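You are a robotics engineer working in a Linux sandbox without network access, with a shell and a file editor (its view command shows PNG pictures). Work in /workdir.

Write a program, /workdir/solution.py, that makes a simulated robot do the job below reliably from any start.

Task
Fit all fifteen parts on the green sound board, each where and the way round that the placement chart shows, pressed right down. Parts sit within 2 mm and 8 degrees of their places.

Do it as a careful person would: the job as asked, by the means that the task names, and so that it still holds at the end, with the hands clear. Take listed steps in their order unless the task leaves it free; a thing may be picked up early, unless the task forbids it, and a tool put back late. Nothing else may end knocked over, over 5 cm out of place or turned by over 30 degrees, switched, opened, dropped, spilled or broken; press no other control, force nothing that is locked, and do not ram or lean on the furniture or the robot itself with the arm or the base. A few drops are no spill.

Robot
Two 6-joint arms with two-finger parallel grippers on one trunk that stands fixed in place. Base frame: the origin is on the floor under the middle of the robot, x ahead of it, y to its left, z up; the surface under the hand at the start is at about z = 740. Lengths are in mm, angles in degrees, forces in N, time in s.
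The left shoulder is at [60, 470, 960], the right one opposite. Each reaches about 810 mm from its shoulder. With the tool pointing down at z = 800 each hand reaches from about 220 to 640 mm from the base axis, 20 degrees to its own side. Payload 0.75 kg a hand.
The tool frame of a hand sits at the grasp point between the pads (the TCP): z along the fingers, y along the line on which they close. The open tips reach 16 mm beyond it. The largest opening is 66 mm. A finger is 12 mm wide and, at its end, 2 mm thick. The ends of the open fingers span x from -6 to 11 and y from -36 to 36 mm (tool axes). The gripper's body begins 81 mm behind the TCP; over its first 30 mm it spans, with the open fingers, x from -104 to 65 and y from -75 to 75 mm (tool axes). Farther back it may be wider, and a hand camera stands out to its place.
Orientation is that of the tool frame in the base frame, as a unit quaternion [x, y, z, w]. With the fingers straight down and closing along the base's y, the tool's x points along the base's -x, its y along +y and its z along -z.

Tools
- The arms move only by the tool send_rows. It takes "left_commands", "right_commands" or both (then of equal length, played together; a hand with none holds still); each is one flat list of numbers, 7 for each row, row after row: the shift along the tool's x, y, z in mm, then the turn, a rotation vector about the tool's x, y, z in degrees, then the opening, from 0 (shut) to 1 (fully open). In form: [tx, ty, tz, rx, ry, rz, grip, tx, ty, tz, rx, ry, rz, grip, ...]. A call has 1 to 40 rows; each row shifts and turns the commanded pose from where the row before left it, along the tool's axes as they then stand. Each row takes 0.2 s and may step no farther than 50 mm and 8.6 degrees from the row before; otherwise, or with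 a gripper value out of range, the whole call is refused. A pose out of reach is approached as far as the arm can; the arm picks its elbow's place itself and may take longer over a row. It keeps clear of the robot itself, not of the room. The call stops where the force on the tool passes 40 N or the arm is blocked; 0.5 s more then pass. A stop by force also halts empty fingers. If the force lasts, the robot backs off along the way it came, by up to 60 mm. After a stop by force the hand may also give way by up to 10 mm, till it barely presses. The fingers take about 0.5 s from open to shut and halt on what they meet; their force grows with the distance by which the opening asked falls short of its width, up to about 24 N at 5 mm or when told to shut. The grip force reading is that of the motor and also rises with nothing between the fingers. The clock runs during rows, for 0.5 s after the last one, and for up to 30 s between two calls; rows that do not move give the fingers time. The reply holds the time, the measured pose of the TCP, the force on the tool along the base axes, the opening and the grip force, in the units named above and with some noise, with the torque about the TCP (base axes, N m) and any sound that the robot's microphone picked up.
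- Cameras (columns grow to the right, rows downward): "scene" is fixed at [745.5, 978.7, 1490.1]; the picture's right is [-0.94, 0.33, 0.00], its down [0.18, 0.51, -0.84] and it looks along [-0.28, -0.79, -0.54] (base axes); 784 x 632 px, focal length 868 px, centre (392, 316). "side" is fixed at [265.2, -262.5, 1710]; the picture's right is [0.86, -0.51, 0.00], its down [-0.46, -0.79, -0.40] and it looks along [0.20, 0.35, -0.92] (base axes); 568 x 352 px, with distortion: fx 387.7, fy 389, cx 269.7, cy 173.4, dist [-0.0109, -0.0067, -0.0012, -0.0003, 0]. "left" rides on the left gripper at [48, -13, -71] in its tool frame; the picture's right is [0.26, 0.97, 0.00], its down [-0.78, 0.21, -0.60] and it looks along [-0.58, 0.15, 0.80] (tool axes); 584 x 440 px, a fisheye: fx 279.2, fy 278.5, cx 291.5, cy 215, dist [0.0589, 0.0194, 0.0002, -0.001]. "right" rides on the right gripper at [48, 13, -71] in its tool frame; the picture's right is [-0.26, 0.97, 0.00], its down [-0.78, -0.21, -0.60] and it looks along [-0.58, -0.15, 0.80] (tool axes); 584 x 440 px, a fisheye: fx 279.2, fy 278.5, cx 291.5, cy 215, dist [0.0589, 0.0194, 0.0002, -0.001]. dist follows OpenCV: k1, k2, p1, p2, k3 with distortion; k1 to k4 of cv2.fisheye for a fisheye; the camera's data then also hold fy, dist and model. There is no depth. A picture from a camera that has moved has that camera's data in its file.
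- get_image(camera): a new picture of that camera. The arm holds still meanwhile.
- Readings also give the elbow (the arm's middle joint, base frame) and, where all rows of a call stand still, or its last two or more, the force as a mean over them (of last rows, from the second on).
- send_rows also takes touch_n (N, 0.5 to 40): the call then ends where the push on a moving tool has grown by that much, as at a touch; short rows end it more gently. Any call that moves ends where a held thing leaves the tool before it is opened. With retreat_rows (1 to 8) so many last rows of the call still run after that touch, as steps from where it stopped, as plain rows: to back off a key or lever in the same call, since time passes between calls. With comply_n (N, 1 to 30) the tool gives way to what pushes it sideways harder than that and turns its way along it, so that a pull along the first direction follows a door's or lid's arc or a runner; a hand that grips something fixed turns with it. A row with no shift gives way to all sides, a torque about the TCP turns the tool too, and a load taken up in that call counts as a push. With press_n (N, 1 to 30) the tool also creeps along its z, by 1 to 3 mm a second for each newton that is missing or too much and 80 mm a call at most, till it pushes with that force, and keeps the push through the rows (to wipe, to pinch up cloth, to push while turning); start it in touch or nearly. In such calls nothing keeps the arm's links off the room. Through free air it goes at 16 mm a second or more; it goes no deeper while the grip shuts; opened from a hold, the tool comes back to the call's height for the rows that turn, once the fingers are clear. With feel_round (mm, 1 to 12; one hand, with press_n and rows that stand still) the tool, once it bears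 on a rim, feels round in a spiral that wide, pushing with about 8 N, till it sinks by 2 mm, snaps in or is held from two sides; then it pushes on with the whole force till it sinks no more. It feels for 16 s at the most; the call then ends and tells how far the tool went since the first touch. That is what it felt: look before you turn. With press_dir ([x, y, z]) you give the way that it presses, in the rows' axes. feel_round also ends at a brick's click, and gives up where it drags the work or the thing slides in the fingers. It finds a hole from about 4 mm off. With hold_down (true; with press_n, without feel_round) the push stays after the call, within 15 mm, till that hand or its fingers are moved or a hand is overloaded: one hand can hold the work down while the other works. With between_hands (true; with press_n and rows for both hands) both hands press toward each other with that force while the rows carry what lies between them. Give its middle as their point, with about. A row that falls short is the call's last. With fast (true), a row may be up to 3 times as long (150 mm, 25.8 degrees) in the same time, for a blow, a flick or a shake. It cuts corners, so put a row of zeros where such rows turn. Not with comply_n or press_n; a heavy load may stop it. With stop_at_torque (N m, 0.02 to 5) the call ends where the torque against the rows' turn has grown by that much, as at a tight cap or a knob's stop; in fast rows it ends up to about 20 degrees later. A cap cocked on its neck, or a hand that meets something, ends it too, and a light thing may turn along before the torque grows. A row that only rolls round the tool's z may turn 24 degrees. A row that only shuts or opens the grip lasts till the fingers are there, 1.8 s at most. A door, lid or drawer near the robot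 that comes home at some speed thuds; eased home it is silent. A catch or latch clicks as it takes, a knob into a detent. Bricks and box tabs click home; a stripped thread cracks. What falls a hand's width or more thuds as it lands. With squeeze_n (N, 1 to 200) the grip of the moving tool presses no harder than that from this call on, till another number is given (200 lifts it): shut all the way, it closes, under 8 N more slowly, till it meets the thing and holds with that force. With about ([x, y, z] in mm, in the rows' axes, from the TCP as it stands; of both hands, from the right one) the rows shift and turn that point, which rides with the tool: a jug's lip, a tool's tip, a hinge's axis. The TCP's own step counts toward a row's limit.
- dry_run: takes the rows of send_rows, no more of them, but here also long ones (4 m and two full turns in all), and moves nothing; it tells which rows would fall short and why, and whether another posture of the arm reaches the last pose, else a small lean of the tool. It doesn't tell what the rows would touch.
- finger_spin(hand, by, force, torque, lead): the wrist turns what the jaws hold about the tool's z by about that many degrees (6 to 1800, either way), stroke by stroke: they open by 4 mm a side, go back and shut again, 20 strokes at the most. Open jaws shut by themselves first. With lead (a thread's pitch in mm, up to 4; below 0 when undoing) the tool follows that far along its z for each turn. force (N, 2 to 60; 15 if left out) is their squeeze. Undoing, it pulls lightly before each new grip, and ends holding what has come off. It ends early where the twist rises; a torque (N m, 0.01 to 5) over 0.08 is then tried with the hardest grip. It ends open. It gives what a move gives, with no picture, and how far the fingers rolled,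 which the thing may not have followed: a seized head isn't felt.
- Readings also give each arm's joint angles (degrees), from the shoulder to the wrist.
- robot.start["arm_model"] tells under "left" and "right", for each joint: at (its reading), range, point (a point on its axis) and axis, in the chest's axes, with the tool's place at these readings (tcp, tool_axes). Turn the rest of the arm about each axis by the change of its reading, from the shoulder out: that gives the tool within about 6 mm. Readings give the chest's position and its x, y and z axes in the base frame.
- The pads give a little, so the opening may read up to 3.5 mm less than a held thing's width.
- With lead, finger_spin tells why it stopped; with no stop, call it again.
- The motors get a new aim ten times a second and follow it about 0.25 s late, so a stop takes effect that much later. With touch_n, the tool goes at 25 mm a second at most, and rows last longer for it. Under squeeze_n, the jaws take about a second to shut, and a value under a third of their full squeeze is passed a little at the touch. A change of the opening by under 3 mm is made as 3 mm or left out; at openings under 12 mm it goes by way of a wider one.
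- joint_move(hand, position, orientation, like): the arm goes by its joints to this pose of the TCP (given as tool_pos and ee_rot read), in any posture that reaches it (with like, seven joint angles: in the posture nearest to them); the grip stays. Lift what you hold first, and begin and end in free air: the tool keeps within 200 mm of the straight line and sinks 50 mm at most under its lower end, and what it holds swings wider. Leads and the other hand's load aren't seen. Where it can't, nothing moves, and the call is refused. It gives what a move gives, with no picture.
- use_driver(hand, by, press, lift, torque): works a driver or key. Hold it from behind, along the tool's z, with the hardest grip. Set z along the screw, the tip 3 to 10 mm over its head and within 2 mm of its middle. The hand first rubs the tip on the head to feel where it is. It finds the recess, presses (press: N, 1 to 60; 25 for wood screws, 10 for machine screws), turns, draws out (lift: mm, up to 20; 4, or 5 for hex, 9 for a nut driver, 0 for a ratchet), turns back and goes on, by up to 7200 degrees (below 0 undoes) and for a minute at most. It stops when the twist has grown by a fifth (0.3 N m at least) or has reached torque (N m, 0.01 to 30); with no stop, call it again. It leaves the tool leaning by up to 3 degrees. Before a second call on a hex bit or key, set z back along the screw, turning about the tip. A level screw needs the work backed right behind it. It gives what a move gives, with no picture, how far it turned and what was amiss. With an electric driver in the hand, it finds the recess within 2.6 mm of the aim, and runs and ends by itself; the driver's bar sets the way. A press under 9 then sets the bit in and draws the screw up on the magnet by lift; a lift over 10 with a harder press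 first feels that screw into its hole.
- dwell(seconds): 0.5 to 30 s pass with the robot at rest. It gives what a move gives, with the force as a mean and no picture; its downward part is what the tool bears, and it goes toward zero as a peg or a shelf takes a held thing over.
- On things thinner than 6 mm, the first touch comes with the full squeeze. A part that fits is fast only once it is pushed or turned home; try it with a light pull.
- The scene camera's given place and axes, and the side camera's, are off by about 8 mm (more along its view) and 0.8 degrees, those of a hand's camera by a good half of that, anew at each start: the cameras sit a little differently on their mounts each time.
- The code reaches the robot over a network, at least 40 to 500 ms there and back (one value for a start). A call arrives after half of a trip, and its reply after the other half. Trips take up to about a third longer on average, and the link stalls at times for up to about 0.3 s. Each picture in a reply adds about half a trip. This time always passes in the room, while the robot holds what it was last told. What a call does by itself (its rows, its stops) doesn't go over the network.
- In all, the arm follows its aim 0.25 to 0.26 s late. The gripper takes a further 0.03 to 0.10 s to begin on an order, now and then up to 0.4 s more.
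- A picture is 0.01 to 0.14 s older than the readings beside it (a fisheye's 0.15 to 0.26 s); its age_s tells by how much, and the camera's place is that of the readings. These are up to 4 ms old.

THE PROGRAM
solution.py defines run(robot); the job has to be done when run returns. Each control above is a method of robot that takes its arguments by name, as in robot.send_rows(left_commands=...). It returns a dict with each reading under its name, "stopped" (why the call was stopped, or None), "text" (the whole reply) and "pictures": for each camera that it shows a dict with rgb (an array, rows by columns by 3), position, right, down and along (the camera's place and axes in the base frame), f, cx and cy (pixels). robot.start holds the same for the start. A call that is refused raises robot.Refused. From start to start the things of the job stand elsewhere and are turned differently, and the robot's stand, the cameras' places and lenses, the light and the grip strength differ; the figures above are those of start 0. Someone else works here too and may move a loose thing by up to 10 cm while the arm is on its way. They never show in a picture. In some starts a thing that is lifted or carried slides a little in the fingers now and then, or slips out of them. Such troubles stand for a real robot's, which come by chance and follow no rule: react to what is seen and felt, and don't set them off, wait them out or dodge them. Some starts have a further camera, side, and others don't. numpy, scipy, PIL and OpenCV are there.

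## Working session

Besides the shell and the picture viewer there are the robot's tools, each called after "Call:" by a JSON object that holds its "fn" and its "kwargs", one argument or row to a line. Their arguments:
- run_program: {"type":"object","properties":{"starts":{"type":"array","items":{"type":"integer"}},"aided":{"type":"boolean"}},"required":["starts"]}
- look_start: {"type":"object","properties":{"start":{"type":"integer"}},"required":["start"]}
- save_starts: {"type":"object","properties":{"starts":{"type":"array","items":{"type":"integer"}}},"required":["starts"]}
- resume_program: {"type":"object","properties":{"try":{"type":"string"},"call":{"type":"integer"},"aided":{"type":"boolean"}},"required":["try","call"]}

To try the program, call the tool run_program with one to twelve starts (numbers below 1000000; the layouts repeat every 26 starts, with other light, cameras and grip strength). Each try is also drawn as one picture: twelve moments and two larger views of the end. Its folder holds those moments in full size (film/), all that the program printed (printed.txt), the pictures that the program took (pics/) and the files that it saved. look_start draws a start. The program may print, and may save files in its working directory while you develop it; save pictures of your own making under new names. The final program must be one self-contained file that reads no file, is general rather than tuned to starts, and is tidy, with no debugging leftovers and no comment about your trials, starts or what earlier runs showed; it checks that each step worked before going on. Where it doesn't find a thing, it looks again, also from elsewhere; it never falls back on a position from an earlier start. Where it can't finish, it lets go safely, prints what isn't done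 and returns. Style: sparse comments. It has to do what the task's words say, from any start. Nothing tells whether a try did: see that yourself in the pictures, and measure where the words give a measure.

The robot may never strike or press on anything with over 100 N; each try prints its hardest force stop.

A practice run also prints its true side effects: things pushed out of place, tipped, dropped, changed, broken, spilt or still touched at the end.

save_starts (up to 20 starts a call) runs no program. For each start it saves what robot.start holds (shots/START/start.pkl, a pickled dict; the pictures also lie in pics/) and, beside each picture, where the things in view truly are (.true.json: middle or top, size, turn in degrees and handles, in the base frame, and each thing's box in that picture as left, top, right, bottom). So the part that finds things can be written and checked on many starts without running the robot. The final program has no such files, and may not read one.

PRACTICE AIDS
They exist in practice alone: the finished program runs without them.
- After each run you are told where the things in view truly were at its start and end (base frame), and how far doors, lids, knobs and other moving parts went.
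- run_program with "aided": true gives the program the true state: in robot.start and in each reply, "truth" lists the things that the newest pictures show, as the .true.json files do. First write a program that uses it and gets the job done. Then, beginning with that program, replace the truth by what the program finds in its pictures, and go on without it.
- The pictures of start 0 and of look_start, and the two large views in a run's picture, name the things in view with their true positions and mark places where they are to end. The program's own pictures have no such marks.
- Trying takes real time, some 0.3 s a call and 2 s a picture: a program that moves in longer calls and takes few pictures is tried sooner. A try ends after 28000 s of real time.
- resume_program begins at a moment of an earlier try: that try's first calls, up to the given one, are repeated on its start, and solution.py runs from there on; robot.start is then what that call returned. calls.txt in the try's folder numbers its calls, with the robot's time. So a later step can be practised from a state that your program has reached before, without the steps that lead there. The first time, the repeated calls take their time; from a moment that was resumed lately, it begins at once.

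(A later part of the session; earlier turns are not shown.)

```bash
cd /workdir && ls && wc -l src/*.py && cat src/a_geom.py src/b_board.py
```

```text
boot.pkl
build.py
cal.pkl
calx.pkl
dev.py
mont.py
old
pics
runs
shots
show_truth.py
solution.py
src
start0
t_at.py
t_boot.py
t_col.py
t_dbg.py
t_dims.py
t_id.py
t_ov.py
t_pad.py
t_plan.py
t_show.py
t_slots.py
t_surv.py
x1.py
x2.py
x3.py
x4.py
  227 src/a_geom.py
  146 src/b_board.py
   53 src/c_calib.py
   15 src/d_colours.py
  116 src/e_shapes.py
  164 src/f_sight.py
  167 src/g_bench.py
  136 src/h_arm.py
  188 src/i_plan.py
 1212 total
"""Fit the fifteen parts on the green sound board."""
import collections
import copy
import functools
import itertools

import cv2
import numpy as np
from scipy.optimize import least_squares
from scipy.spatial.transform import Rotation

TABLE = 740.0
BOARD_TOP = 754.0
PIN = 7.0
WIDEST = 66.0
X, Y, Z = np.eye(3)
SIDE = {"left": -1, "right": 1}
norm = np.linalg.norm


def rx(a):
    c, s = np.cos(np.radians(a)), np.sin(np.radians(a))
    return np.array([[1, 0, 0], [0, c, -s], [0, s, c]])


def ry(a):
    c, s = np.cos(np.radians(a)), np.sin(np.radians(a))
    return np.array([[c, 0, s], [0, 1, 0], [-s, 0, c]])


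def rz(a):
    c, s = np.cos(np.radians(a)), np.sin(np.radians(a))
    return np.array([[c, -s, 0], [s, c, 0], [0, 0, 1]])


def turn(vector):
    return cv2.Rodrigues(np.radians(np.asarray(vector, float)))[0]


def turn_of(R):
    return np.degrees(Rotation.from_matrix(R).as_rotvec())


def frame(p=(0, 0, 0), R=np.eye(3)):
    T = np.eye(4)
    T[:3, :3], T[:3, 3] = R, p
    return T


def inverse(T):
    return frame(-T[:3, :3].T @ T[:3, 3], T[:3, :3].T)


def apply(T, points):
    return np.asarray(points, float) @ T[:3, :3].T + T[:3, 3]


def shifted(T, d):
    return frame(T[:3, 3] + d, T[:3, :3])


def nudged(T, x):
    """T shifted by x[:3] and turned about its own origin by x[3:], in the outer frame's axes."""
    return frame(T[:3, 3] + x[:3], turn(x[3:]) @ T[:3, :3])


def gap(A, B):
    return np.r_[A[:3, 3] - B[:3, 3], turn_of(A[:3, :3] @ B[:3, :3].T)]


def heading(v):
    return np.degrees(np.arctan2(v[1], v[0]))


def wrap(a):
    return (a + 180) % 360 - 180


def leaning(azimuth, lean, camera_up=False):
    """Tool axes that point down and lean toward the azimuth, the camera beneath or on top."""
    return rz(azimuth) @ ry(180 - lean) @ rz(180 * camera_up)


# ---------------------------------------------------------------- kinematics

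UPPER_ARM = np.array([59.55, 0, 300])
FOREARM, HAND = 300.0, 199.7
LOW = np.array([-170, -100, 17, -150, 6, -173.0])
HIGH = np.array([170, 70, 150, 150, 120, 173.0])


def shoulder(hand):
    return np.array([60, -470 * SIDE[hand], 960.0])


def chain(hand, q):
    """Tool frame, and a point and the axis of each joint."""
    s = SIDE[hand]
    R1 = rz(s * q[0])
    R2 = R1 @ ry(q[1])
    R3 = R1 @ ry(q[1] + q[2])
    R4 = R3 @ rz(s * q[3])
    R5 = R4 @ ry(q[4])
    base = shoulder(hand)
    elbow = base + R2 @ UPPER_ARM
    wrist = elbow + R3[:, 2] * FOREARM
    T = frame(wrist + R5[:, 2] * HAND, R5 @ rz(s * q[5]))
    points = np.array([base, base, elbow, wrist, wrist, wrist])
    axes = np.array([s * Z, R1[:, 1], R1[:, 1], s * R3[:, 2], R4[:, 1], s * R5[:, 2]])
    return T, points, axes


def fk(hand, q):
    return chain(hand, q)[0]


def ik(hand, T):
    """Joint angles for one frame or a stack of them, elbow up and wrist bent down; NaN when too far."""
    s = SIDE[hand]
    w = T[..., :3, 3] - T[..., :3, 2] * HAND - shoulder(hand)
    upper, offset = norm(UPPER_ARM), np.arctan2(UPPER_ARM[0], UPPER_ARM[2])
    c = ((w * w).sum(-1) - upper ** 2 - FOREARM ** 2) / (2 * upper * FOREARM)
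    bend = np.arccos(np.clip(c, -1, 1))
    q1, q3 = np.arctan2(w[..., 1], w[..., 0]), bend + offset
    q2 = np.arctan2(np.hypot(w[..., 0], w[..., 1]), w[..., 2]) - offset
    q2 = q2 - np.arctan2(FOREARM * np.sin(bend), upper + FOREARM * np.cos(bend))
    forearm = Rotation.from_euler("ZY", np.stack([q1, q2 + q3], -1)).as_matrix()
    M = forearm.swapaxes(-1, -2) @ T[..., :3, :3]
    q = [s * q1, q2, q3, s * np.arctan2(M[..., 1, 2], M[..., 0, 2]), np.arccos(np.clip(M[..., 2, 2], -1, 1)),
         s * np.arctan2(M[..., 2, 1], -M[..., 2, 0])]
    return np.where((abs(c) < 1)[..., None], np.degrees(np.stack(q, -1)), np.nan)


def leeway(q):
    """Degrees left to the nearest joint limit; negative when out of reach."""
    return np.nan_to_num(np.minimum(q - LOW, HIGH - q).min(-1), nan=-99)


def jacobian(hand, q):
    """Tool shift and turn per degree of each joint."""
    T, points, axes = chain(hand, q)
    return np.vstack([np.radians(np.cross(axes, T[:3, 3] - points)).T, axes.T])


# ---------------------------------------------------------------- cameras

def blur(image, sigma):
    return cv2.GaussianBlur(image, (0, 0), sigma, borderType=cv2.BORDER_REPLICATE)


def disc(radius):
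    return cv2.getStructuringElement(cv2.MORPH_ELLIPSE, (2 * radius + 1,) * 2)


class View:
    """A picture with the lens and the frame (right, down, along) of its camera."""

    def __init__(self, d):
        u, _, v = np.linalg.svd(np.array([d["right"], d["down"], d["along"]], float).T)
        self.T = frame(d["position"], u @ v)
        self.f = np.array([d["f"], d.get("fy", d["f"])], float)
        self.c = np.array([d["cx"], d["cy"]], float)
        self.k = np.array(d.get("dist", [0] * 5), float)
        self.fisheye = d.get("model") == "fisheye"
        self.rgb, self.slack = np.asarray(d["rgb"]), .6
        self.free = np.pad(np.ones(np.subtract(self.rgb.shape[:2], 8), np.uint8), 4)

    def gains(self):
        """What gives the mat its usual colour."""
        c = self.rgb[::4, ::4].reshape(-1, 3).astype(np.float32)
        r, g, b = c.T
        mat = c[(g > 35) & (g > 1.6 * r) & (b > .72 * g) & (b < 1.05 * g)]
        return (MAT / np.median(mat, 0) if len(mat) > 200 else np.ones(3)).astype(np.float32)

    def ridges(self):
        """How much thin bright things, such as pins, stand out."""
        light = np.log(blur((self.rgb * self.gains).mean(2), .7) + 15)
        return cv2.dilate(cv2.morphologyEx(light, cv2.MORPH_TOPHAT, disc(4)), disc(1))

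    def at(self, T):
        other = copy.copy(self)
        other.T = T
        return other

    def project(self, points):
        c = (np.asarray(points, float) - self.T[:3, 3]) @ self.T[:3, :3]
        k = self.k
        if self.fisheye:
            r = np.hypot(c[..., 0], c[..., 1]) + 1e-9
            t = np.arctan2(r, c[..., 2])
            t2 = np.minimum(t * t, 2.5)
            g = t * (1 + t2 * (k[0] + t2 * (k[1] + t2 * (k[2] + t2 * k[3])))) / r
        else:
            z = np.maximum(c[..., 2], 1e-3)
            r2 = np.minimum((c[..., 0] ** 2 + c[..., 1] ** 2) / z ** 2, 1.5)
            g = (1 + r2 * (k[0] + r2 * k[1])) / z
        return c[..., :2] * g[..., None] * self.f + self.c

    def rays(self, pixels):
        xy = (np.asarray(pixels, float) - self.c) / self.f
        r = norm(xy, axis=-1, keepdims=True) + 1e-9
        t, k = r, self.k
        for _ in range(8):
            t2 = t * t
            t = r / (1 + t2 * (k[0] + t2 * (k[1] + self.fisheye * t2 * (k[2] + t2 * k[3]))))
        t = t if self.fisheye else np.arctan(t)
        return np.concatenate([xy / r * np.sin(t), np.cos(t)], -1) @ self.T[:3, :3].T

    def on_level(self, pixels, z):
        d = self.rays(pixels)
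        return self.T[:3, 3] + d * ((z - self.T[2, 3]) / d[..., 2:])

    def sees(self, point, radius):
        """The share of a level square round the point that is in clear view."""
        return self.sample(grid(-radius, radius, -radius, radius, radius / 3) + point, self.free).mean()

    def sample(self, points, image=None):
        uv = self.project(points).astype(np.float32)
        return cv2.remap(self.rgb if image is None else image, uv[..., 0], uv[..., 1], cv2.INTER_LINEAR)


def grid(x0, x1, y0, y1, step, z=0.0):
    """Points of a level plane, indexed [x, y]."""
    xs, ys = np.meshgrid(np.arange(x0, x1 + step / 2, step), np.arange(y0, y1 + step / 2, step), indexing="ij")
    return np.stack([xs, ys, np.full_like(xs, z, dtype=float)], -1)


# ---------------------------------------------------------------- the board
# Board and part frames: x away from the robot, y to the left, z up; the origin is on the board's top.

SLOTS = {
    "U1": ("amplifier", 40, 71), "C1": ("large cap", 40, 37), "C2": ("large cap", 40, 3),
    "T1": ("transformer", 40, -32), "U2": ("voice module", 40, -68),
    "K1": ("relay", -4, 67), "L1": ("choke", -4, 33), "C3": ("small cap", -4, 0),
    "BZ1": ("buzzer", -4, -34), "C4": ("small cap", -4, -67),
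    "J1": ("jack", -47, 69), "J2": ("terminal", -47, 34), "J3": ("terminal", -47, -2),
    "C5": ("film cap", -42, -35), "VR1": ("volume", -42, -68),
}
PITCH = {"amplifier": 18, "large cap": 10, "transformer": 14, "voice module": 18, "relay": 12, "choke": 8,
         "small cap": 6, "buzzer": 10, "jack": 8, "terminal": 8, "film cap": 15, "volume": 10}


def pin_places(kind):
    half = (X if kind == "jack" else Y) * PITCH[kind] / 2
    return np.array([-half, half])


HOLES = np.vstack([pin_places(kind) + [x, y, 0] for kind, x, y in SLOTS.values()])


def spot_board(view):
    """Rough frame of the green board in its dark holder, and how well it matches."""
    step, n = 3, 81
    points = grid(180, 920, -620, 520, step, BOARD_TOP)
    r, g, b = view.sample(points, cv2.blur(view.rgb, (2, 2))).astype(np.float32).transpose(2, 0, 1)
    leafy, green = np.clip((g - b) / (g + 10), 0, .4), np.clip((g - r) / (g + 10), 0, .4)
    offsets = (np.indices((n, n)).transpose(1, 2, 0) - n // 2) * step
    best = (0, None)
    for yaw in range(-30, 31, 3):
        outside = (abs(offsets @ rz(yaw)[:2, :2]) - [62, 90]).max(-1)
        zones = [outside < 0, (outside >= 0) & (outside < 14), (outside >= 14) & (outside < 25)]
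        inner, rim, around = [(m / m.sum()).astype(np.float32) for m in zones]
        score = cv2.matchTemplate(leafy, inner - (rim + around) / 2, cv2.TM_CCORR)
        score += cv2.matchTemplate(green, (inner + around) / 2 - rim, cv2.TM_CCORR)
        i, j = np.unravel_index(score.argmax(), score.shape)
        if score[i, j] > best[0]:
            best = (score[i, j], frame(points[i + n // 2, j + n // 2], rz(yaw)))
    return best


def hole_pattern(step):
    r = norm(grid(-2.1, 2.1, -2.1, 2.1, step), axis=-1)
    return (np.exp(-((r - 2) / .7) ** 2) - np.exp(-r ** 2)).astype(np.float32)


def peak(score):
    """Place of the maximum from the middle of the map, in cells; None at the border."""
    i, j = np.unravel_index(score.argmax(), score.shape)
    if not (0 < i < score.shape[0] - 1 and 0 < j < score.shape[1] - 1):
        return None
    fine = [(a - c) / (2 * (a - 2 * b + c) - 1e-9) for a, b, c in (score[i - 1:i + 2, j], score[i, j - 1:j + 2])]
    return np.array([i, j]) + fine - (np.array(score.shape) - 1) / 2


def match_marks(view, marks, patterns, step, reach, least):
    """The marks whose pattern shows near its expected place, and their pixels."""
    red = view.rgb[..., 0].astype(np.float32)
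    found, pixels = [], []
    for mark, pattern in zip(marks, patterns):
        half = (len(pattern) - 1) * step / 2 + step * round(reach / step)
        window = grid(-half, half, -half, half, step) + mark
        if not view.sample(window[::4, ::4], view.free).all():
            continue
        score = cv2.matchTemplate(view.sample(window, red), pattern, cv2.TM_CCOEFF_NORMED)
        offset = peak(score) if score.max() > least else None
        if offset is not None:
            found.append(mark)
            pixels.append(view.project(mark + np.r_[offset * step, 0]))
    return np.reshape(found, (-1, 3)), np.reshape(pixels, (-1, 2))


def resect(view, points, pixels, spread, noise=.3):
    """Move the camera, by about spread (mm, degrees) at most, till the points fall on the pixels."""
    def misfit(x):
        d = (view.at(nudged(view.T, x)).project(points) - pixels) / noise
        d *= np.sqrt(np.log1p((d * d).sum(1) / 4) * 4 / ((d * d).sum(1) + 1e-9))[:, None]
        return np.r_[d.ravel(), x / np.repeat(spread, 3)]
    return view.at(nudged(view.T, least_squares(misfit, np.zeros(6), method="lm").x))


def find_holes(view):
    """From a camera frame that is centimetres off: the view put right, the holes seen and their pixels."""
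    points = grid(-120, 120, -150, 150, .6)
    score = cv2.matchTemplate(view.sample(points, view.rgb[..., 0].astype(np.float32)), hole_pattern(.6),
                              cv2.TM_CCOEFF_NORMED)
    i, j = np.nonzero((score == cv2.dilate(score, np.ones((7, 7)))) & (score > .6))
    keep = np.argsort(-score[i, j])[:70]
    spots = points[i[keep] + 3, j[keep] + 3] + [.3, .3, 0]
    if len(spots) < 8:
        return None
    pixels, guesses = view.project(spots), []
    for yaw, scale in itertools.product(np.arange(-10, 10.1, 2), np.arange(.88, 1.13, .04)):
        model = HOLES @ rz(yaw).T * scale
        d = (spots[:, None] - model[None]).reshape(-1, 3)
        votes = np.histogram2d(d[:, 0], d[:, 1], 120, [[-60, 60]] * 2)[0]
        votes = cv2.GaussianBlur(votes, (0, 0), 1.6)
        a, b = np.unravel_index(votes.argmax(), votes.shape)
        guesses.append((votes[a, b], model + [a - 59.5, b - 59.5, 0]))
    best = (0, None)
    for _, model in sorted(guesses, key=lambda g: -g[0])[:6]:
        d, trial = norm(model[:, None] - spots[None], axis=2), view
        for limit in (3, 2.5, 2.5, 2, 1.5, 1):
            near = d.min(1) < limit
            if near.sum() < 6:
                break
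            trial = resect(view, HOLES[near], pixels[d.argmin(1)[near]], (30, 6), limit / 1.5)
            d = norm(HOLES[:, None] - trial.on_level(pixels, 0)[None], axis=2)
        count = (d.min(1) < .8).sum()
        if count > best[0]:
            best = (count, trial)
    if best[0] < 12:
        return None
    view = best[1]
    for _ in range(2):
        holes, pixels = match_marks(view, HOLES, [hole_pattern(.15)] * len(HOLES), .15, 1, .65)
        if len(holes) < 10:
            return None
        view = resect(view, holes, pixels, (30, 6))
    return view, holes, pixels


class Atlas:
    """The board's printed marks, as seen while it was bare."""

    def __init__(self, views):
        points = grid(-61, 61, -89, 89, .25)
        layers = [np.where(v.sample(points, v.free), v.sample(points)[..., 0] * v.gains[0], np.nan)
                  for v in sorted(views, key=lambda v: norm(v.T[:3, 3]))[:10]]
        image = np.ma.median(np.ma.masked_invalid(layers), 0).filled(0).astype(np.float32)
        corners = cv2.goodFeaturesToTrack(np.log(image[14:-14, 14:-14] + 20), 260, .02, 18, blockSize=11)
        spots = corners[:, 0, ::-1].astype(int) + 14
        self.marks = points[spots[:, 0], spots[:, 1]]
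        self.patterns = [image[i - 14:i + 15, j - 14:j + 15] for i, j in spots]

    def correct(self, view):
        """The view, given in the board's frame, put right by the marks that it shows."""
        for reach in (3, 1):
            marks, pixels = match_marks(view, self.marks, self.patterns, .25, reach, .78)
            if len(marks) >= 4:
                view = resect(view, marks, pixels, (1.5, .25))
        return view
```

```bash
cd /workdir && cat src/c_calib.py src/d_colours.py src/e_shapes.py
```

```text
# ---------------------------------------------------------------- where an arm truly is

def nominal_mount(hand):
    s = SIDE[hand]
    u, _, v = np.linalg.svd(np.array([[-s * .2562, .9666, 0], [-.7757, -s * .2056, -.5967],
                                      [-.5767, -s * .1528, .8025]]).T)
    return frame([48, 13 * s, -71], u @ v)


class Calibration:
    """Errors of an arm's base, joint zeros and camera mount, fitted to sightings of the board."""

    SPREAD = np.array([15, 15, 3, .5, .5, 3] + [.1, 1, 1, 3, 3, 3] + [4, 4, 4, .3, .3, .3])

    def __init__(self, hand):
        self.hand, self.sightings = hand, []
        self.set(np.zeros(18))

    def set(self, x):
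        self.x, self.zeros = x, x[6:12]
        at = frame(shoulder(self.hand))
        self.base = nudged(at, x[:6]) @ inverse(at)
        self.mount = nudged(nominal_mount(self.hand), x[12:])

    def tool(self, q):
        return self.base @ fk(self.hand, q + self.zeros)

    def joints(self, T):
        return wrap(ik(self.hand, inverse(self.base) @ T) - self.zeros)

    def polish(self, q0, T):
        """Joint angles near the coarse readings q0 that give the finer pose reading T."""
        q, noise = q0.copy(), np.repeat([.1, .05], 3)
        for _ in range(2):
            J = np.vstack([jacobian(self.hand, q) / noise[:, None], np.eye(6) / .2])
            q = q + np.linalg.lstsq(J, np.r_[gap(T, fk(self.hand, q)) / noise, (q0 - q) / .2], rcond=None)[0]
        return q

    def misses(self, board):
        return np.array([gap(self.tool(q) @ self.mount @ inverse(seen), board) for q, seen in self.sightings])

    def fit(self, board):
        def misfit(x):
            self.set(x)
            return np.r_[(self.misses(board) / np.repeat([.25, .07], 3)).ravel(), x / self.SPREAD]
        while True:
            self.set(least_squares(misfit, self.x, method="lm", x_scale=self.SPREAD, xtol=1e-4, ftol=1e-5).x)
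            off = norm(self.misses(board) / np.repeat([1, .3], 3), axis=1)
            if off.max() < 1.5 or len(off) < 4:
                return
            self.sightings.pop(off.argmax())


# ---------------------------------------------------------------- colours

MAT = np.array([36, 90, 79.0])
# Usual red, green and blue beside a mat of the above colour; spread of brightness and of hue.
COLOURS = {
    "mat": ((35, 87, 77), .24, .06), "black": ((30, 31, 29), .42, .06), "holder": ((52, 55, 54), .38, .06),
    "metal": ((112, 124, 118), .4, .07), "white": ((170, 172, 165), .3, .045), "grey": ((56, 82, 73), .48, .17),
    "sky": ((36, 82, 132), .4, .12), "navy": ((21, 37, 74), .3, .12), "green": ((47, 108, 60), .42, .08),
    "yellow": ((145, 123, 30), .42, .12), "copper": ((102, 52, 18), .45, .14), "brown": ((47, 31, 24), .35, .08),
    "red": ((100, 38, 34), .32, .09), "pad": ((200, 165, 168), .3, .06), "board": ((56, 118, 72), .3, .1),
    "brass": ((130, 105, 45), .45, .18),
}
MARKINGS = {"mat": (), "holder": (), "pad": ("white",), "board": ("metal", "white"), "brass": ("metal",)}


# ---------------------------------------------------------------- shapes

SLABS = np.array([X, Y, Z, -X, -Y, -Z])


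def box(colour, x, y, z):
    """A span is a half width or a pair of ends."""
    low, high = np.array([(-s, s) if np.isscalar(s) else s for s in (x, y, z)], float).T
    return dict(colour=colour, normals=SLABS, offsets=np.r_[high, -low], low=low, high=high, wall=None)


def rod(colour, radius, span, at=(0, 0, 0), axis=2, y_most=np.inf):
    spans = [span if i == axis else (at[i] - radius, at[i] + radius) for i in range(3)]
    spans[1] = (spans[1][0], min(spans[1][1], y_most))
    return dict(box(colour, *spans), wall=(np.array(at, float), np.arange(3) != axis, radius))


def outline(piece):
    corners = np.array(list(itertools.product(*zip(piece["low"], piece["high"]))))
    if not piece["wall"]:
        return corners
    at, across, radius = piece["wall"]
    rim = np.repeat(corners[[0, -1]], 24, 0)
    angles = np.radians(np.arange(48) * 15)
    rim[:, across] = at[across] + radius * np.c_[np.cos(angles), np.sin(angles)]
    return np.minimum(rim, piece["high"])


class Shape:
    """A union of convex pieces."""

    def __init__(self, *pieces):
        self.pieces = pieces
        self.colours = np.array([list(COLOURS).index(p["colour"]) for p in pieces])
        self.low, self.high = np.min([p["low"] for p in pieces], 0), np.max([p["high"] for p in pieces], 0)
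        self.middle, self.radius = (self.low + self.high) / 2, norm(self.high - self.low) / 2
        self.corners = np.array(list(itertools.product(*zip(self.low, self.high))))
        self.hull = np.vstack([outline(piece) for piece in pieces])

    def cast(self, T, eye, rays):
        """For each frame and ray: how far along it the shape is met, and the facet (colour * 8 + face, or -1)."""
        shape, T = T.shape[:-2] + rays.shape[:-1], T.reshape(-1, 4, 4)
        back, rays = T[:, :3, :3].swapaxes(1, 2).astype(np.float32), rays.reshape(-1, 3).T.astype(np.float32)
        eyes, ways, lengths = np.einsum("nij,nj->ni", back, eye - T[:, :3, 3]), back @ rays, (rays * rays).sum(0)
        d = np.hstack(ways)
        depth, facet = np.full(d.shape[1], np.inf, np.float32), np.full(d.shape[1], -1, np.int16)
        for colour, piece in zip(self.colours, self.pieces):
            to, size = (piece["low"] + piece["high"]) / 2 - eyes, (piece["high"] - piece["low"]) / 2
            beyond = ((to * to).sum(1, keepdims=True) - size @ size).astype(np.float32)
            near = np.flatnonzero((to[:, None].astype(np.float32) @ ways)[:, 0] ** 2 > lengths * beyond)
            r, owner = d[:, near], near // len(lengths) if len(T) > 1 else [0]
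            slope = piece["normals"].astype(np.float32) @ r + np.float32(1e-9)
            t = (piece["offsets"] - eyes @ piece["normals"].T).astype(np.float32).T[:, owner] / slope
            enter, leave = np.where(slope < 0, t, -np.inf), np.where(slope > 0, t, np.inf).min(0)
            if piece["wall"]:
                at, across, radius = piece["wall"]
                e, r = (eyes - at).T[across][:, owner], r[across].astype(float)
                a, b = (r * r).sum(0) + 1e-12, (e * r).sum(0)
                root = np.sqrt(np.maximum(b * b - a * ((e * e).sum(0) - radius ** 2), 0))
                enter, leave = np.vstack([enter, (-b - root) / a]), np.minimum(leave, (root - b) / a)
            first = enter.max(0)
            hit = (first < leave) & (first > 0) & (first < depth[near])
            depth[near[hit]], facet[near[hit]] = first[hit], colour * 8 + enter[:, hit].argmax(0)
        return depth.reshape(shape), facet.reshape(shape)


def part_shape(kind, *pieces):
    return Shape(*pieces, *[rod("metal", .72, (-PIN, 0), at) for at in pin_places(kind)])


def capacitor(kind, colour, r, h):
    return part_shape(kind, rod(colour, r, (0, h)), rod("white", r + .05, (.4, h - .4), y_most=-.785 * r),
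                      rod("grey", r * .755, (h, h + .05)), box("white", r * .4, (-.9 * r, -.5 * r), (h, h + .1)))


def finger(side, width):
    """One tapered finger in the tool frame."""
    normals = np.array([[1, 0, .3], [-1, 0, .42], [0, side, .45], [0, -side, -.07], Z, -Z])
    through = np.array([[7.5, 0, 16], [-3.5, 0, 16], [0, side * (width / 2 + 1.5), 16],
                        [0, side * width / 2, 16], [0, 0, 16], [0, 0, -42]])
    normals /= norm(normals, axis=1, keepdims=True)
    y = sorted([side * width / 2, side * (width / 2 + 28)])
    tip = dict(box("black", 30, y, (-42, 16)), normals=normals, offsets=(normals * through).sum(1))
    return [tip, box("black", (-31, 29), sorted([side * (width / 2 + 5), side * (width / 2 + 28)]), (-76, -38))]


def gripper(width):
    return Shape(*finger(1, width), *finger(-1, width), box("black", 21, 77, (-102, -74)),
                 box("black", (-41, 31), 22, (-200, -84)), box("black", (-116, -40), 24, (-143, -94)))


PARTS = {
    "buzzer": part_shape("buzzer", rod("black", 8.5, (0, 12.3)), rod("white", 4.6, (12.3, 12.35))),
    "jack": part_shape("jack", box("black", 7.8, 5.4, (0, 12.9)), rod("metal", 4.5, (-8.5, -7.8), (0, 0, 6.9), 0),
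                       rod("black", 3, (-8.55, -7.8), (0, 0, 6.9), 0)),
    "relay": part_shape("relay", box("sky", 7.7, 9.45, (0, 16))),
    "terminal": part_shape("terminal", box("green", 6, 7.95, (0, 15.8)),
                           *[rod("grey", 2.8, (15.8, 16.1), (0, y, 0)) for y in (-4, 4)],
                           *[box("black", (-6.05, -6), (y - 2.4, y + 2.4), (3, 8)) for y in (-4, 4)]),
    "film cap": part_shape("film cap", box("yellow", 4.25, 9.5, (0, 16))),
    "choke": part_shape("choke", rod("holder", 7.5, (0, 3)), rod("copper", 6.7, (3, 14)), rod("holder", 7.5, (14, 17))),
    "volume": part_shape("volume", box("grey", 6.5, 7.45, (0, 8.8)), rod("white", 5.8, (8.8, 21.8))),
    "transformer": part_shape("transformer", box("grey", 4.1, 11, (0, 19.9)), box("yellow", 8.4, 6.1, (-.05, 15.6))),
    "small cap": capacitor("small cap", "brown", 6.5, 20.8),
    "large cap": capacitor("large cap", "navy", 9, 29.7),
    "voice module": part_shape("voice module", box("black", 3.45, 11.9, (0, 7)), box("red", (-.2, 2.1), 12.9, (7, 26.9)),
                               box("white", (-3.2, -.2), 7.9, (10.5, 22.9))),
    "amplifier": part_shape("amplifier", box("black", (-2.8, 6.9), 12.2, (0, 27.8)), box("black", (-7, -2.8), 8, (0, 12))),
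}
ROUND = {"small cap", "large cap", "choke", "buzzer"}
EITHER_WAY = {"relay", "film cap", "transformer", "volume", "choke", "buzzer"}
PAD = Shape(box("pad", 90, 50, (0, 12)))
HOLDER = Shape(box("holder", 76, 104, (-14, -.1)), box("board", 62, 90, (-1, 0)),
               *[box("brass", (x - 4, x + 4), y, (0, 3)) for x in (-24, 18) for y in ((-103, -87), (87, 103))])
```

```bash
cd /workdir && cat src/f_sight.py src/g_bench.py
```

```text
# ---------------------------------------------------------------- fitting shapes to pictures

class Thing:
    def __init__(self, kind, shape, T):
        self.kind, self.shape, self.T = kind, shape, T

    @property
    def centre(self):
        return apply(self.T, self.shape.middle)

    def at(self, T):
        return Thing(self.kind, self.shape, T)

    def turned(self, R):
        """Turned in its own axes about the middle of its body."""
        middle = frame([0, 0, self.shape.high[2] / 2])
        return self.at(self.T @ middle @ frame(R=R) @ inverse(middle))

    def moved(self, x):
        """Shifted by x[:3] and turned about its centre by x[3:]."""
        return self.at(nudged(frame(self.centre), x) @ frame(-self.centre) @ self.T)


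def likelihood(logs, usual, bright, hue):
    """Log likelihood of a colour, given log(rgb + 12)."""
    usual = np.array(usual, np.float32)
    d, along = logs - np.log(usual + 12), usual / (usual + 12)
    lit = d @ (along / (norm(along) + 1e-6))
    off = (lit / (1.73 * bright)) ** 2 + (np.einsum("...i,...i", d, d) - lit ** 2) / hue ** 2
    return -3.5 * np.log1p(off / 4) - float(np.log(bright * hue * hue))


class Patch:
    """Part of a picture, resampled at the given points, with what is known to lie along each ray."""

    def __init__(self, view, points, things):
        self.eye, self.rays = view.T[:3, 3], points - view.T[:3, 3]
        self.rgb = view.sample(points) * view.gains
        self.valid, self.ridges = view.sample(points, view.free) > 0, view.sample(points, view.ridges)
        i, j = np.array(points.shape[:2]) // 2
        uv = view.project(points[i:i + 2, j:j + 2])
        self.area = abs(np.linalg.det([uv[1, 0] - uv[0, 0], uv[0, 1] - uv[0, 0]]))
        self.strides, self.slack = np.array([points[i + 1, j], points[i, j + 1]]) - points[i, j], view.slack
        self.depth = np.full(points.shape[:2], np.inf)
        self.behind = np.zeros(self.depth.shape, np.int16)
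        sight = self.rays[i, j] / norm(self.rays[i, j])
        cone = np.arccos(np.clip((self.rays[::4, ::4] @ sight / norm(self.rays[::4, ::4], axis=-1)).min(), -1, 1))
        for thing in things:
            to = thing.centre - self.eye
            if np.arccos(to @ sight / norm(to) * .9999) > cone + .05 + 1.6 * thing.shape.radius / norm(to):
                continue
            depth, facet = thing.shape.cast(thing.T, self.eye, self.rays)
            self.behind = np.where(depth < self.depth, facet // 8, self.behind)
            self.depth = np.minimum(depth, self.depth)

    def render(self, thing):
        depth, facet = thing.shape.cast(thing.T, self.eye, self.rays)
        return np.where(depth < self.depth + .01, facet, -1)

    def known(self):
        """How well what is known to be there explains each cell."""
        logs, best = np.log(self.rgb + 12), np.full(self.depth.shape, -99, np.float32)
        for index in np.unique(self.behind):
            name, own = list(COLOURS)[index], self.behind == index
            looks = [COLOURS[c] for c in (name, *MARKINGS.get(name, ()))]
            if name in MARKINGS and (own & self.valid).sum() > 400:
                looks.append((np.median(self.rgb[own & self.valid], 0), .2, .055))
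            near = cv2.dilate(own.astype(np.uint8), np.ones((3, 3))) > 0
            best[near] = np.max([best[near]] + [likelihood(logs[near], *look) for look in looks], 0)
        return best

    def evidence(self):
        """For each colour, how much better it explains each cell than what is known to be there."""
        logs = np.log(self.rgb + 12)
        gain = np.array([likelihood(logs, *look) for look in COLOURS.values()]) - self.known
        gain -= np.maximum(gain.max(0) - 6, 0)
        gain = np.maximum(gain, -5)
        gain[list(COLOURS).index("metal")] = np.clip(36 * self.ridges - 12, -6, 16) * (self.behind != list(COLOURS).index("pad"))
        return (gain * self.valid * self.area).astype(np.float32)

    def scores(self, shape, frames):
        depth, facet = shape.cast(frames, self.eye, self.rays)
        return (np.take_along_axis(self.evidence, facet // 8, 0) * (depth < self.depth + .01)).sum((1, 2))

    def palette(self, facets):
        """Paint for a rendering: each facet's colour as the picture shows it nearby."""
        pixel = self.area ** -.5
        paints = {}
        for f in np.unique(facets):
            pure = (blur((facets == f).astype(np.float32), pixel) ** 4 * self.valid)[..., None]
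            total = blur(np.concatenate([self.rgb * pure, pure], -1), 2.5 * pixel) + 1e-4 * np.dstack(
                [self.rgb, np.ones_like(pure)])
            paints[f] = total[..., :3] / total[..., 3:]

        def paint(facets):
            image = self.rgb.copy()
            for f, colour in paints.items():
                np.copyto(image, colour, where=(facets == f)[..., None])
            return blur(image, pixel)
        return paint


def facing(view, thing, things, margin=4, coarse=.7):
    """The patch across the line of sight that holds the thing."""
    eye, centre = view.T[:3, 3], thing.centre
    sight = centre - eye
    a = np.cross(sight, [.31, .52, .8])
    axes = np.array([a / norm(a), np.cross(sight, a) / norm(sight) / norm(a)])
    corners = apply(thing.T, thing.shape.corners) - eye
    flat = corners @ axes.T * (sight @ sight / (corners @ sight))[:, None]
    low, high = flat.min(0) - margin, flat.max(0) + margin
    step = max(coarse * norm(sight) / view.f[0], (high - low).max() / 170)
    return Patch(view, centre + grid(low[0], high[0], low[1], high[1], step)[..., :2] @ axes, things)


def rate(patches, things):
    return sum(patch.scores(things[0].shape, np.array([t.T for t in things])) for patch in patches)


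def climb(vary, patches, spread, rounds=8):
    """The thing vary(x) whose colours show best, by a random search that narrows."""
    rng, mean, spread = np.random.default_rng(0), np.zeros(len(spread)), np.array(spread, float)
    for _ in range(rounds):
        tries = mean + np.vstack([0 * mean, rng.normal(size=(29, len(mean)))]) * spread
        best = tries[np.argsort(-rate(patches, [vary(x) for x in tries]))[:6]]
        spread, mean = .6 * spread + .4 * np.sqrt(((best - mean) ** 2).mean(0)), best.mean(0)
    return vary(mean)


def align(patches, vary, spread, steps, rounds=6):
    """The x for which the thing vary(x) lines up with the pictures' edges; each picture may shift by its slack."""
    n, slopes = len(steps), {}
    spread = np.r_[spread, [p.slack / norm(stride) for p in patches for stride in p.strides]]
    x, steps = np.zeros(len(spread)), np.r_[steps, np.ones(2 * len(patches))]
    for turn_number in range(rounds):
        H, g = np.diag(spread ** -2), -x / spread ** 2
        for k, patch in enumerate(patches):
            own = np.r_[:n, n + 2 * k, n + 2 * k + 1]

            def render(dx):
                thing = vary(x[:n] + dx)
                return patch.render(thing.at(shifted(thing.T, x[own[n:]] @ patch.strides)))
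            facets, pixel = render(0), patch.area ** -.5
            paint = patch.palette(facets)
            drawn = paint(facets)
            if turn_number % 2 == 0:
                slopes[k] = [(render(d), render(-d)) for d in np.diag(steps[:n])]
            edges = np.array(np.gradient(drawn, axis=(0, 1)))
            J = np.concatenate([[(paint(a) - paint(b)) / (2 * s) for (a, b), s in zip(slopes[k], steps)], -edges])
            miss = blur(patch.rgb, .6 * pixel) - drawn
            contrast = blur((edges * edges).sum((0, 3)), pixel) * pixel ** 2
            weight = patch.valid * patch.area / (30 + contrast + .3 * blur((miss * miss).sum(-1), pixel))
            weighed = (J * weight[..., None]).reshape(n + 2, -1) * .25
            H[np.ix_(own, own)] += weighed @ J.reshape(n + 2, -1).T
            g[own] += weighed @ miss.ravel()
        step = np.clip(1.3 * np.linalg.solve(H, g), -3 * steps, 3 * steps)
        x = x + step
        if abs(step / steps).max() < .08:
            break
    return x[:n]


# ---------------------------------------------------------------- what lies on the table

AREA = (220, 800, -680, 560)


def clear_pixels(view, mount, width):
    """Where a hand camera sees past its own fingers."""
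    pixels = np.indices(view.free.shape)[::-1, ::4, ::4].transpose(1, 2, 0) + 1.5
    hidden = gripper(width).cast(np.eye(4), mount[:3, 3], view.at(mount).rays(pixels))[1] >= 0
    hidden |= norm(pixels - view.c, axis=-1) > 1.17 * view.f[0]
    hidden = cv2.dilate(hidden.astype(np.uint8), np.ones((3, 3)))
    return view.free & (1 - cv2.resize(hidden, view.free.shape[::-1], interpolation=cv2.INTER_NEAREST))


def cells(points):
    """Indices into a map of the area with one cell a millimetre."""
    i = np.clip(points[..., 0] - AREA[0] + .5, 0, AREA[1] - AREA[0])
    j = np.clip(points[..., 1] - AREA[2] + .5, 0, AREA[3] - AREA[2])
    return i.astype(int), j.astype(int)


def relief(things):
    """Map of the heights of the things' tops."""
    heights = np.full((AREA[1] - AREA[0] + 1, AREA[3] - AREA[2] + 1), TABLE, np.float32)
    for thing in things:
        corners = apply(thing.T, thing.shape.corners)
        low, high = np.floor(corners.min(0)), np.ceil(corners.max(0))
        points, eye = grid(low[0], high[0], low[1], high[1], 1, TABLE), thing.centre + 3000 * Z
        depth = thing.shape.cast(thing.T, eye, points - eye)[0]
        heights[cells(points)] = np.maximum(heights[cells(points)], eye[2] - depth * (eye[2] - TABLE))
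    return heights


def find_pads(views):
    points, votes = grid(*AREA, 3, TABLE + 12), 0
    for view in views:
        r, g, b = (view.sample(points) * view.gains).transpose(2, 0, 1)
        pale = (np.minimum(g, b) > 115) & (r > .75 * g)
        votes = votes + (2. * pale - 1) * view.sample(points, view.free) * 300 / norm(points - view.T[:3, 3], axis=-1)
    offsets, scores = grid(-117, 117, -117, 117, 3), []
    for yaw in range(-90, 90, 3):
        outside = (abs(offsets @ rz(yaw))[..., :2] - PAD.high[:2]).max(-1)
        inner, rim = outside < 0, (outside >= 0) & (outside < 12)
        scores.append(cv2.filter2D(np.tanh(votes), -1, inner / inner.sum() - rim / rim.sum()))
    scores, pads = np.array(scores), []
    while len(pads) < 2 and scores.max() > 1.2:
        k, i, j = np.unravel_index(scores.argmax(), scores.shape)
        pad = Thing("pad", PAD, frame(points[i, j] - 12 * Z, rz(3 * k - 90)))
        scores[:, norm(points - points[i, j], axis=-1) < 95] = 0
        patches = [facing(v, pad, [], 8) for v in nearest(views, pad.centre, 60)[:4]]
        pads.append(slide(pad, patches, 1.2))
    return pads


def nearest(views, point, radius):
    """The views that show the place, the best first."""
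    rated = [(norm(v.T[:3, 3] - point) / (v.sees(point, radius) + .01) ** 2, v) for v in views]
    return [v for rate, v in sorted(rated, key=lambda r: r[0]) if rate < 900]


def slide(thing, patches, step=.4):
    """The thing shifted and turned on the level till it fits the pictures."""
    def vary(x):
        return thing.moved([x[0], x[1], 0, 0, 0, x[2]])
    return vary(align(patches, vary, [4, 4, 8], [step, step, 2], 8))


def strangeness(views, points, things):
    """Positive where the pictures agree that something unknown is at the points; and how well they see there."""
    total, weights = 0, 1e-6
    for view in views:
        patch = Patch(view, points, things)
        weight = patch.valid * (250 / norm(patch.rays, axis=-1)) ** 2
        total, weights = total + weight * np.clip(1.5 - patch.known, -6, 2.5), weights + weight
    return total / weights, weights


@functools.cache
def lying(kind, roll):
    """A part's axes on its side, with the face up that a hand leaning toward that azimuth is on."""
    shape = PARTS[kind]
    return max((ry(90 + tilt) @ rz(-roll) for tilt in range(-18, 19)),
               key=lambda R: ((shape.hull - Z * shape.high[2] / 2) @ R[2]).min())


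def resting(kind, R, place):
    """The part with these axes, its body over the place and its lowest point at the place's height."""
    shape = PARTS[kind]
    p = place - R[:, 2] * shape.high[2] / 2
    return Thing(kind, shape, frame([p[0], p[1], place[2] - (shape.hull @ R[2]).min()], R))


def rough_fits(place, levels, beside_edge, views, things, kinds):
    """The best fit near the place for each way that each kind can rest, the best first."""
    step, reach = 1.5, 7
    points = grid(-33, 33, -33, 33, step) + np.r_[place[:2], np.mean(levels) + 8]
    patches, inner = [Patch(view, points, things) for view in views], len(points) - 2 * reach
    windows = [np.lib.stride_tricks.sliding_window_view(p.evidence, (inner, inner), (1, 2))
               .reshape(len(COLOURS), -1, inner * inner) for p in patches]
    fits = []
    for kind, level in itertools.product(kinds, levels):
        rolls = range(0, 180 if kind in EITHER_WAY else 360, 45 if kind in ROUND else 90)
        rests = [(lying(kind, roll), 0) for roll in (rolls[:1] if kind in ROUND & EITHER_WAY else rolls)]
        if beside_edge and level == levels[0]:
            rests += [(ry(24) @ R, 0) for R, _ in rests]
        for R, sunk in rests + [(rx(180), 0), (np.eye(3), PIN if level > TABLE + 5 else 0)]:
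            tries = [resting(kind, rz(yaw) @ R, np.r_[place[:2], level - sunk]) for yaw in range(0, 360, 18)]
            frames, total = np.array([t.T for t in tries]), 0
            for patch, window in zip(patches, windows):
                depth, facet = PARTS[kind].cast(frames, patch.eye, patch.rays[reach:-reach, reach:-reach])
                colours = np.where(patch.eye[2] + depth * patch.rays[0, 0, 2] > level - 1, facet // 8, -1)
                for c in set(PARTS[kind].colours):
                    total = total + (colours == c).reshape(len(tries), -1).astype(np.float32) @ window[c].T
            k, i, j = np.unravel_index(total.argmax(), (len(tries), 2 * reach + 1, 2 * reach + 1))
            fits.append((total.max(), tries[k].moved([(i - reach) * step, (j - reach) * step, 0, 0, 0, 0])))
    return sorted(fits, key=lambda fit: -fit[0])


def refined(thing, views, things, rounds=7):
    patches = [facing(view, thing, things, 5) for view in views]
    return thing.moved(align(patches, thing.moved, [2, 2, 2, 5, 5, 5], [.4, .4, .4, 2, 2, 2], rounds))


def same_pose(a, b):
    turns = [np.eye(3), rz(180)] if a.kind in EITHER_WAY else [np.eye(3)]
    return a.kind == b.kind and min(norm(turn_of(a.T[:3, :3].T @ b.T[:3, :3] @ R)) for R in turns) < 35


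def look_alikes(thing):
    turns = list(Rotation.create_group("O").as_matrix())
    if thing.kind in ROUND:
        turns = [R @ rz(roll) for R in (np.eye(3), rx(180)) for roll in range(0, 360, 12)]
    return [t for t in map(thing.turned, turns) if apply(t.T, t.shape.hull)[:, 2].min() > TABLE - 4]


def settle(thing, patches, beside_edge):
    """The thing slid, turned and rolled as its support allows till its colours fit."""
    across = np.cross(Z, thing.T[:3, 2]) * beside_edge

    def vary(x):
        return thing.turned(rz(x[4] * (thing.kind in ROUND))).moved([*x[:3], *(x[3] * Z + x[5] * across)])
    return climb(vary, patches, [1.5, 1.5, .3 + beside_edge, 8, 20, 6])


def recognise(candidates, beside_edge, views, things):
    """The part that explains the pictures best, its score, and its lead over the next best, which is also given."""
    around = Thing("", Shape(rod("mat", 17, 17)), frame(candidates[0].centre))
    coarse, fine = ([facing(view, around, things, 2, size) for view in views] for size in (2.6, .9))
    climbed = [settle(thing, coarse, beside_edge) for thing in candidates]
    scores = np.array([rate(coarse, [thing])[0] for thing in climbed])
    rated, seen = [], []
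    for k in np.argsort(-scores)[:3]:
        if scores[k] >= scores.max() - .15 * abs(scores.max()) and not any(same_pose(climbed[k], t) for t in seen):
            seen.append(refined(climbed[k], views, things))
            alike = look_alikes(seen[-1]) + seen[-1:]
            alike = [alike[i] for i in np.argsort(-rate(coarse, alike))[:12]]
            rated += zip(rate(fine, alike), alike)
    for _ in range(2):
        score, best = max(rated, key=lambda r: r[0])
        rival_score, rival = max([r for r in rated if not same_pose(r[1], best)] + [(0, best)], key=lambda r: r[0])
        for thing in (best, rival):
            if not any(thing is t for t in seen):
                seen.append(refined(thing, views, things, 4))
                rated = [r for r in rated if r[1] is not thing] + [(rate(fine, seen[-1:])[0], seen[-1])]
    return best, score, score - rival_score, rival
```

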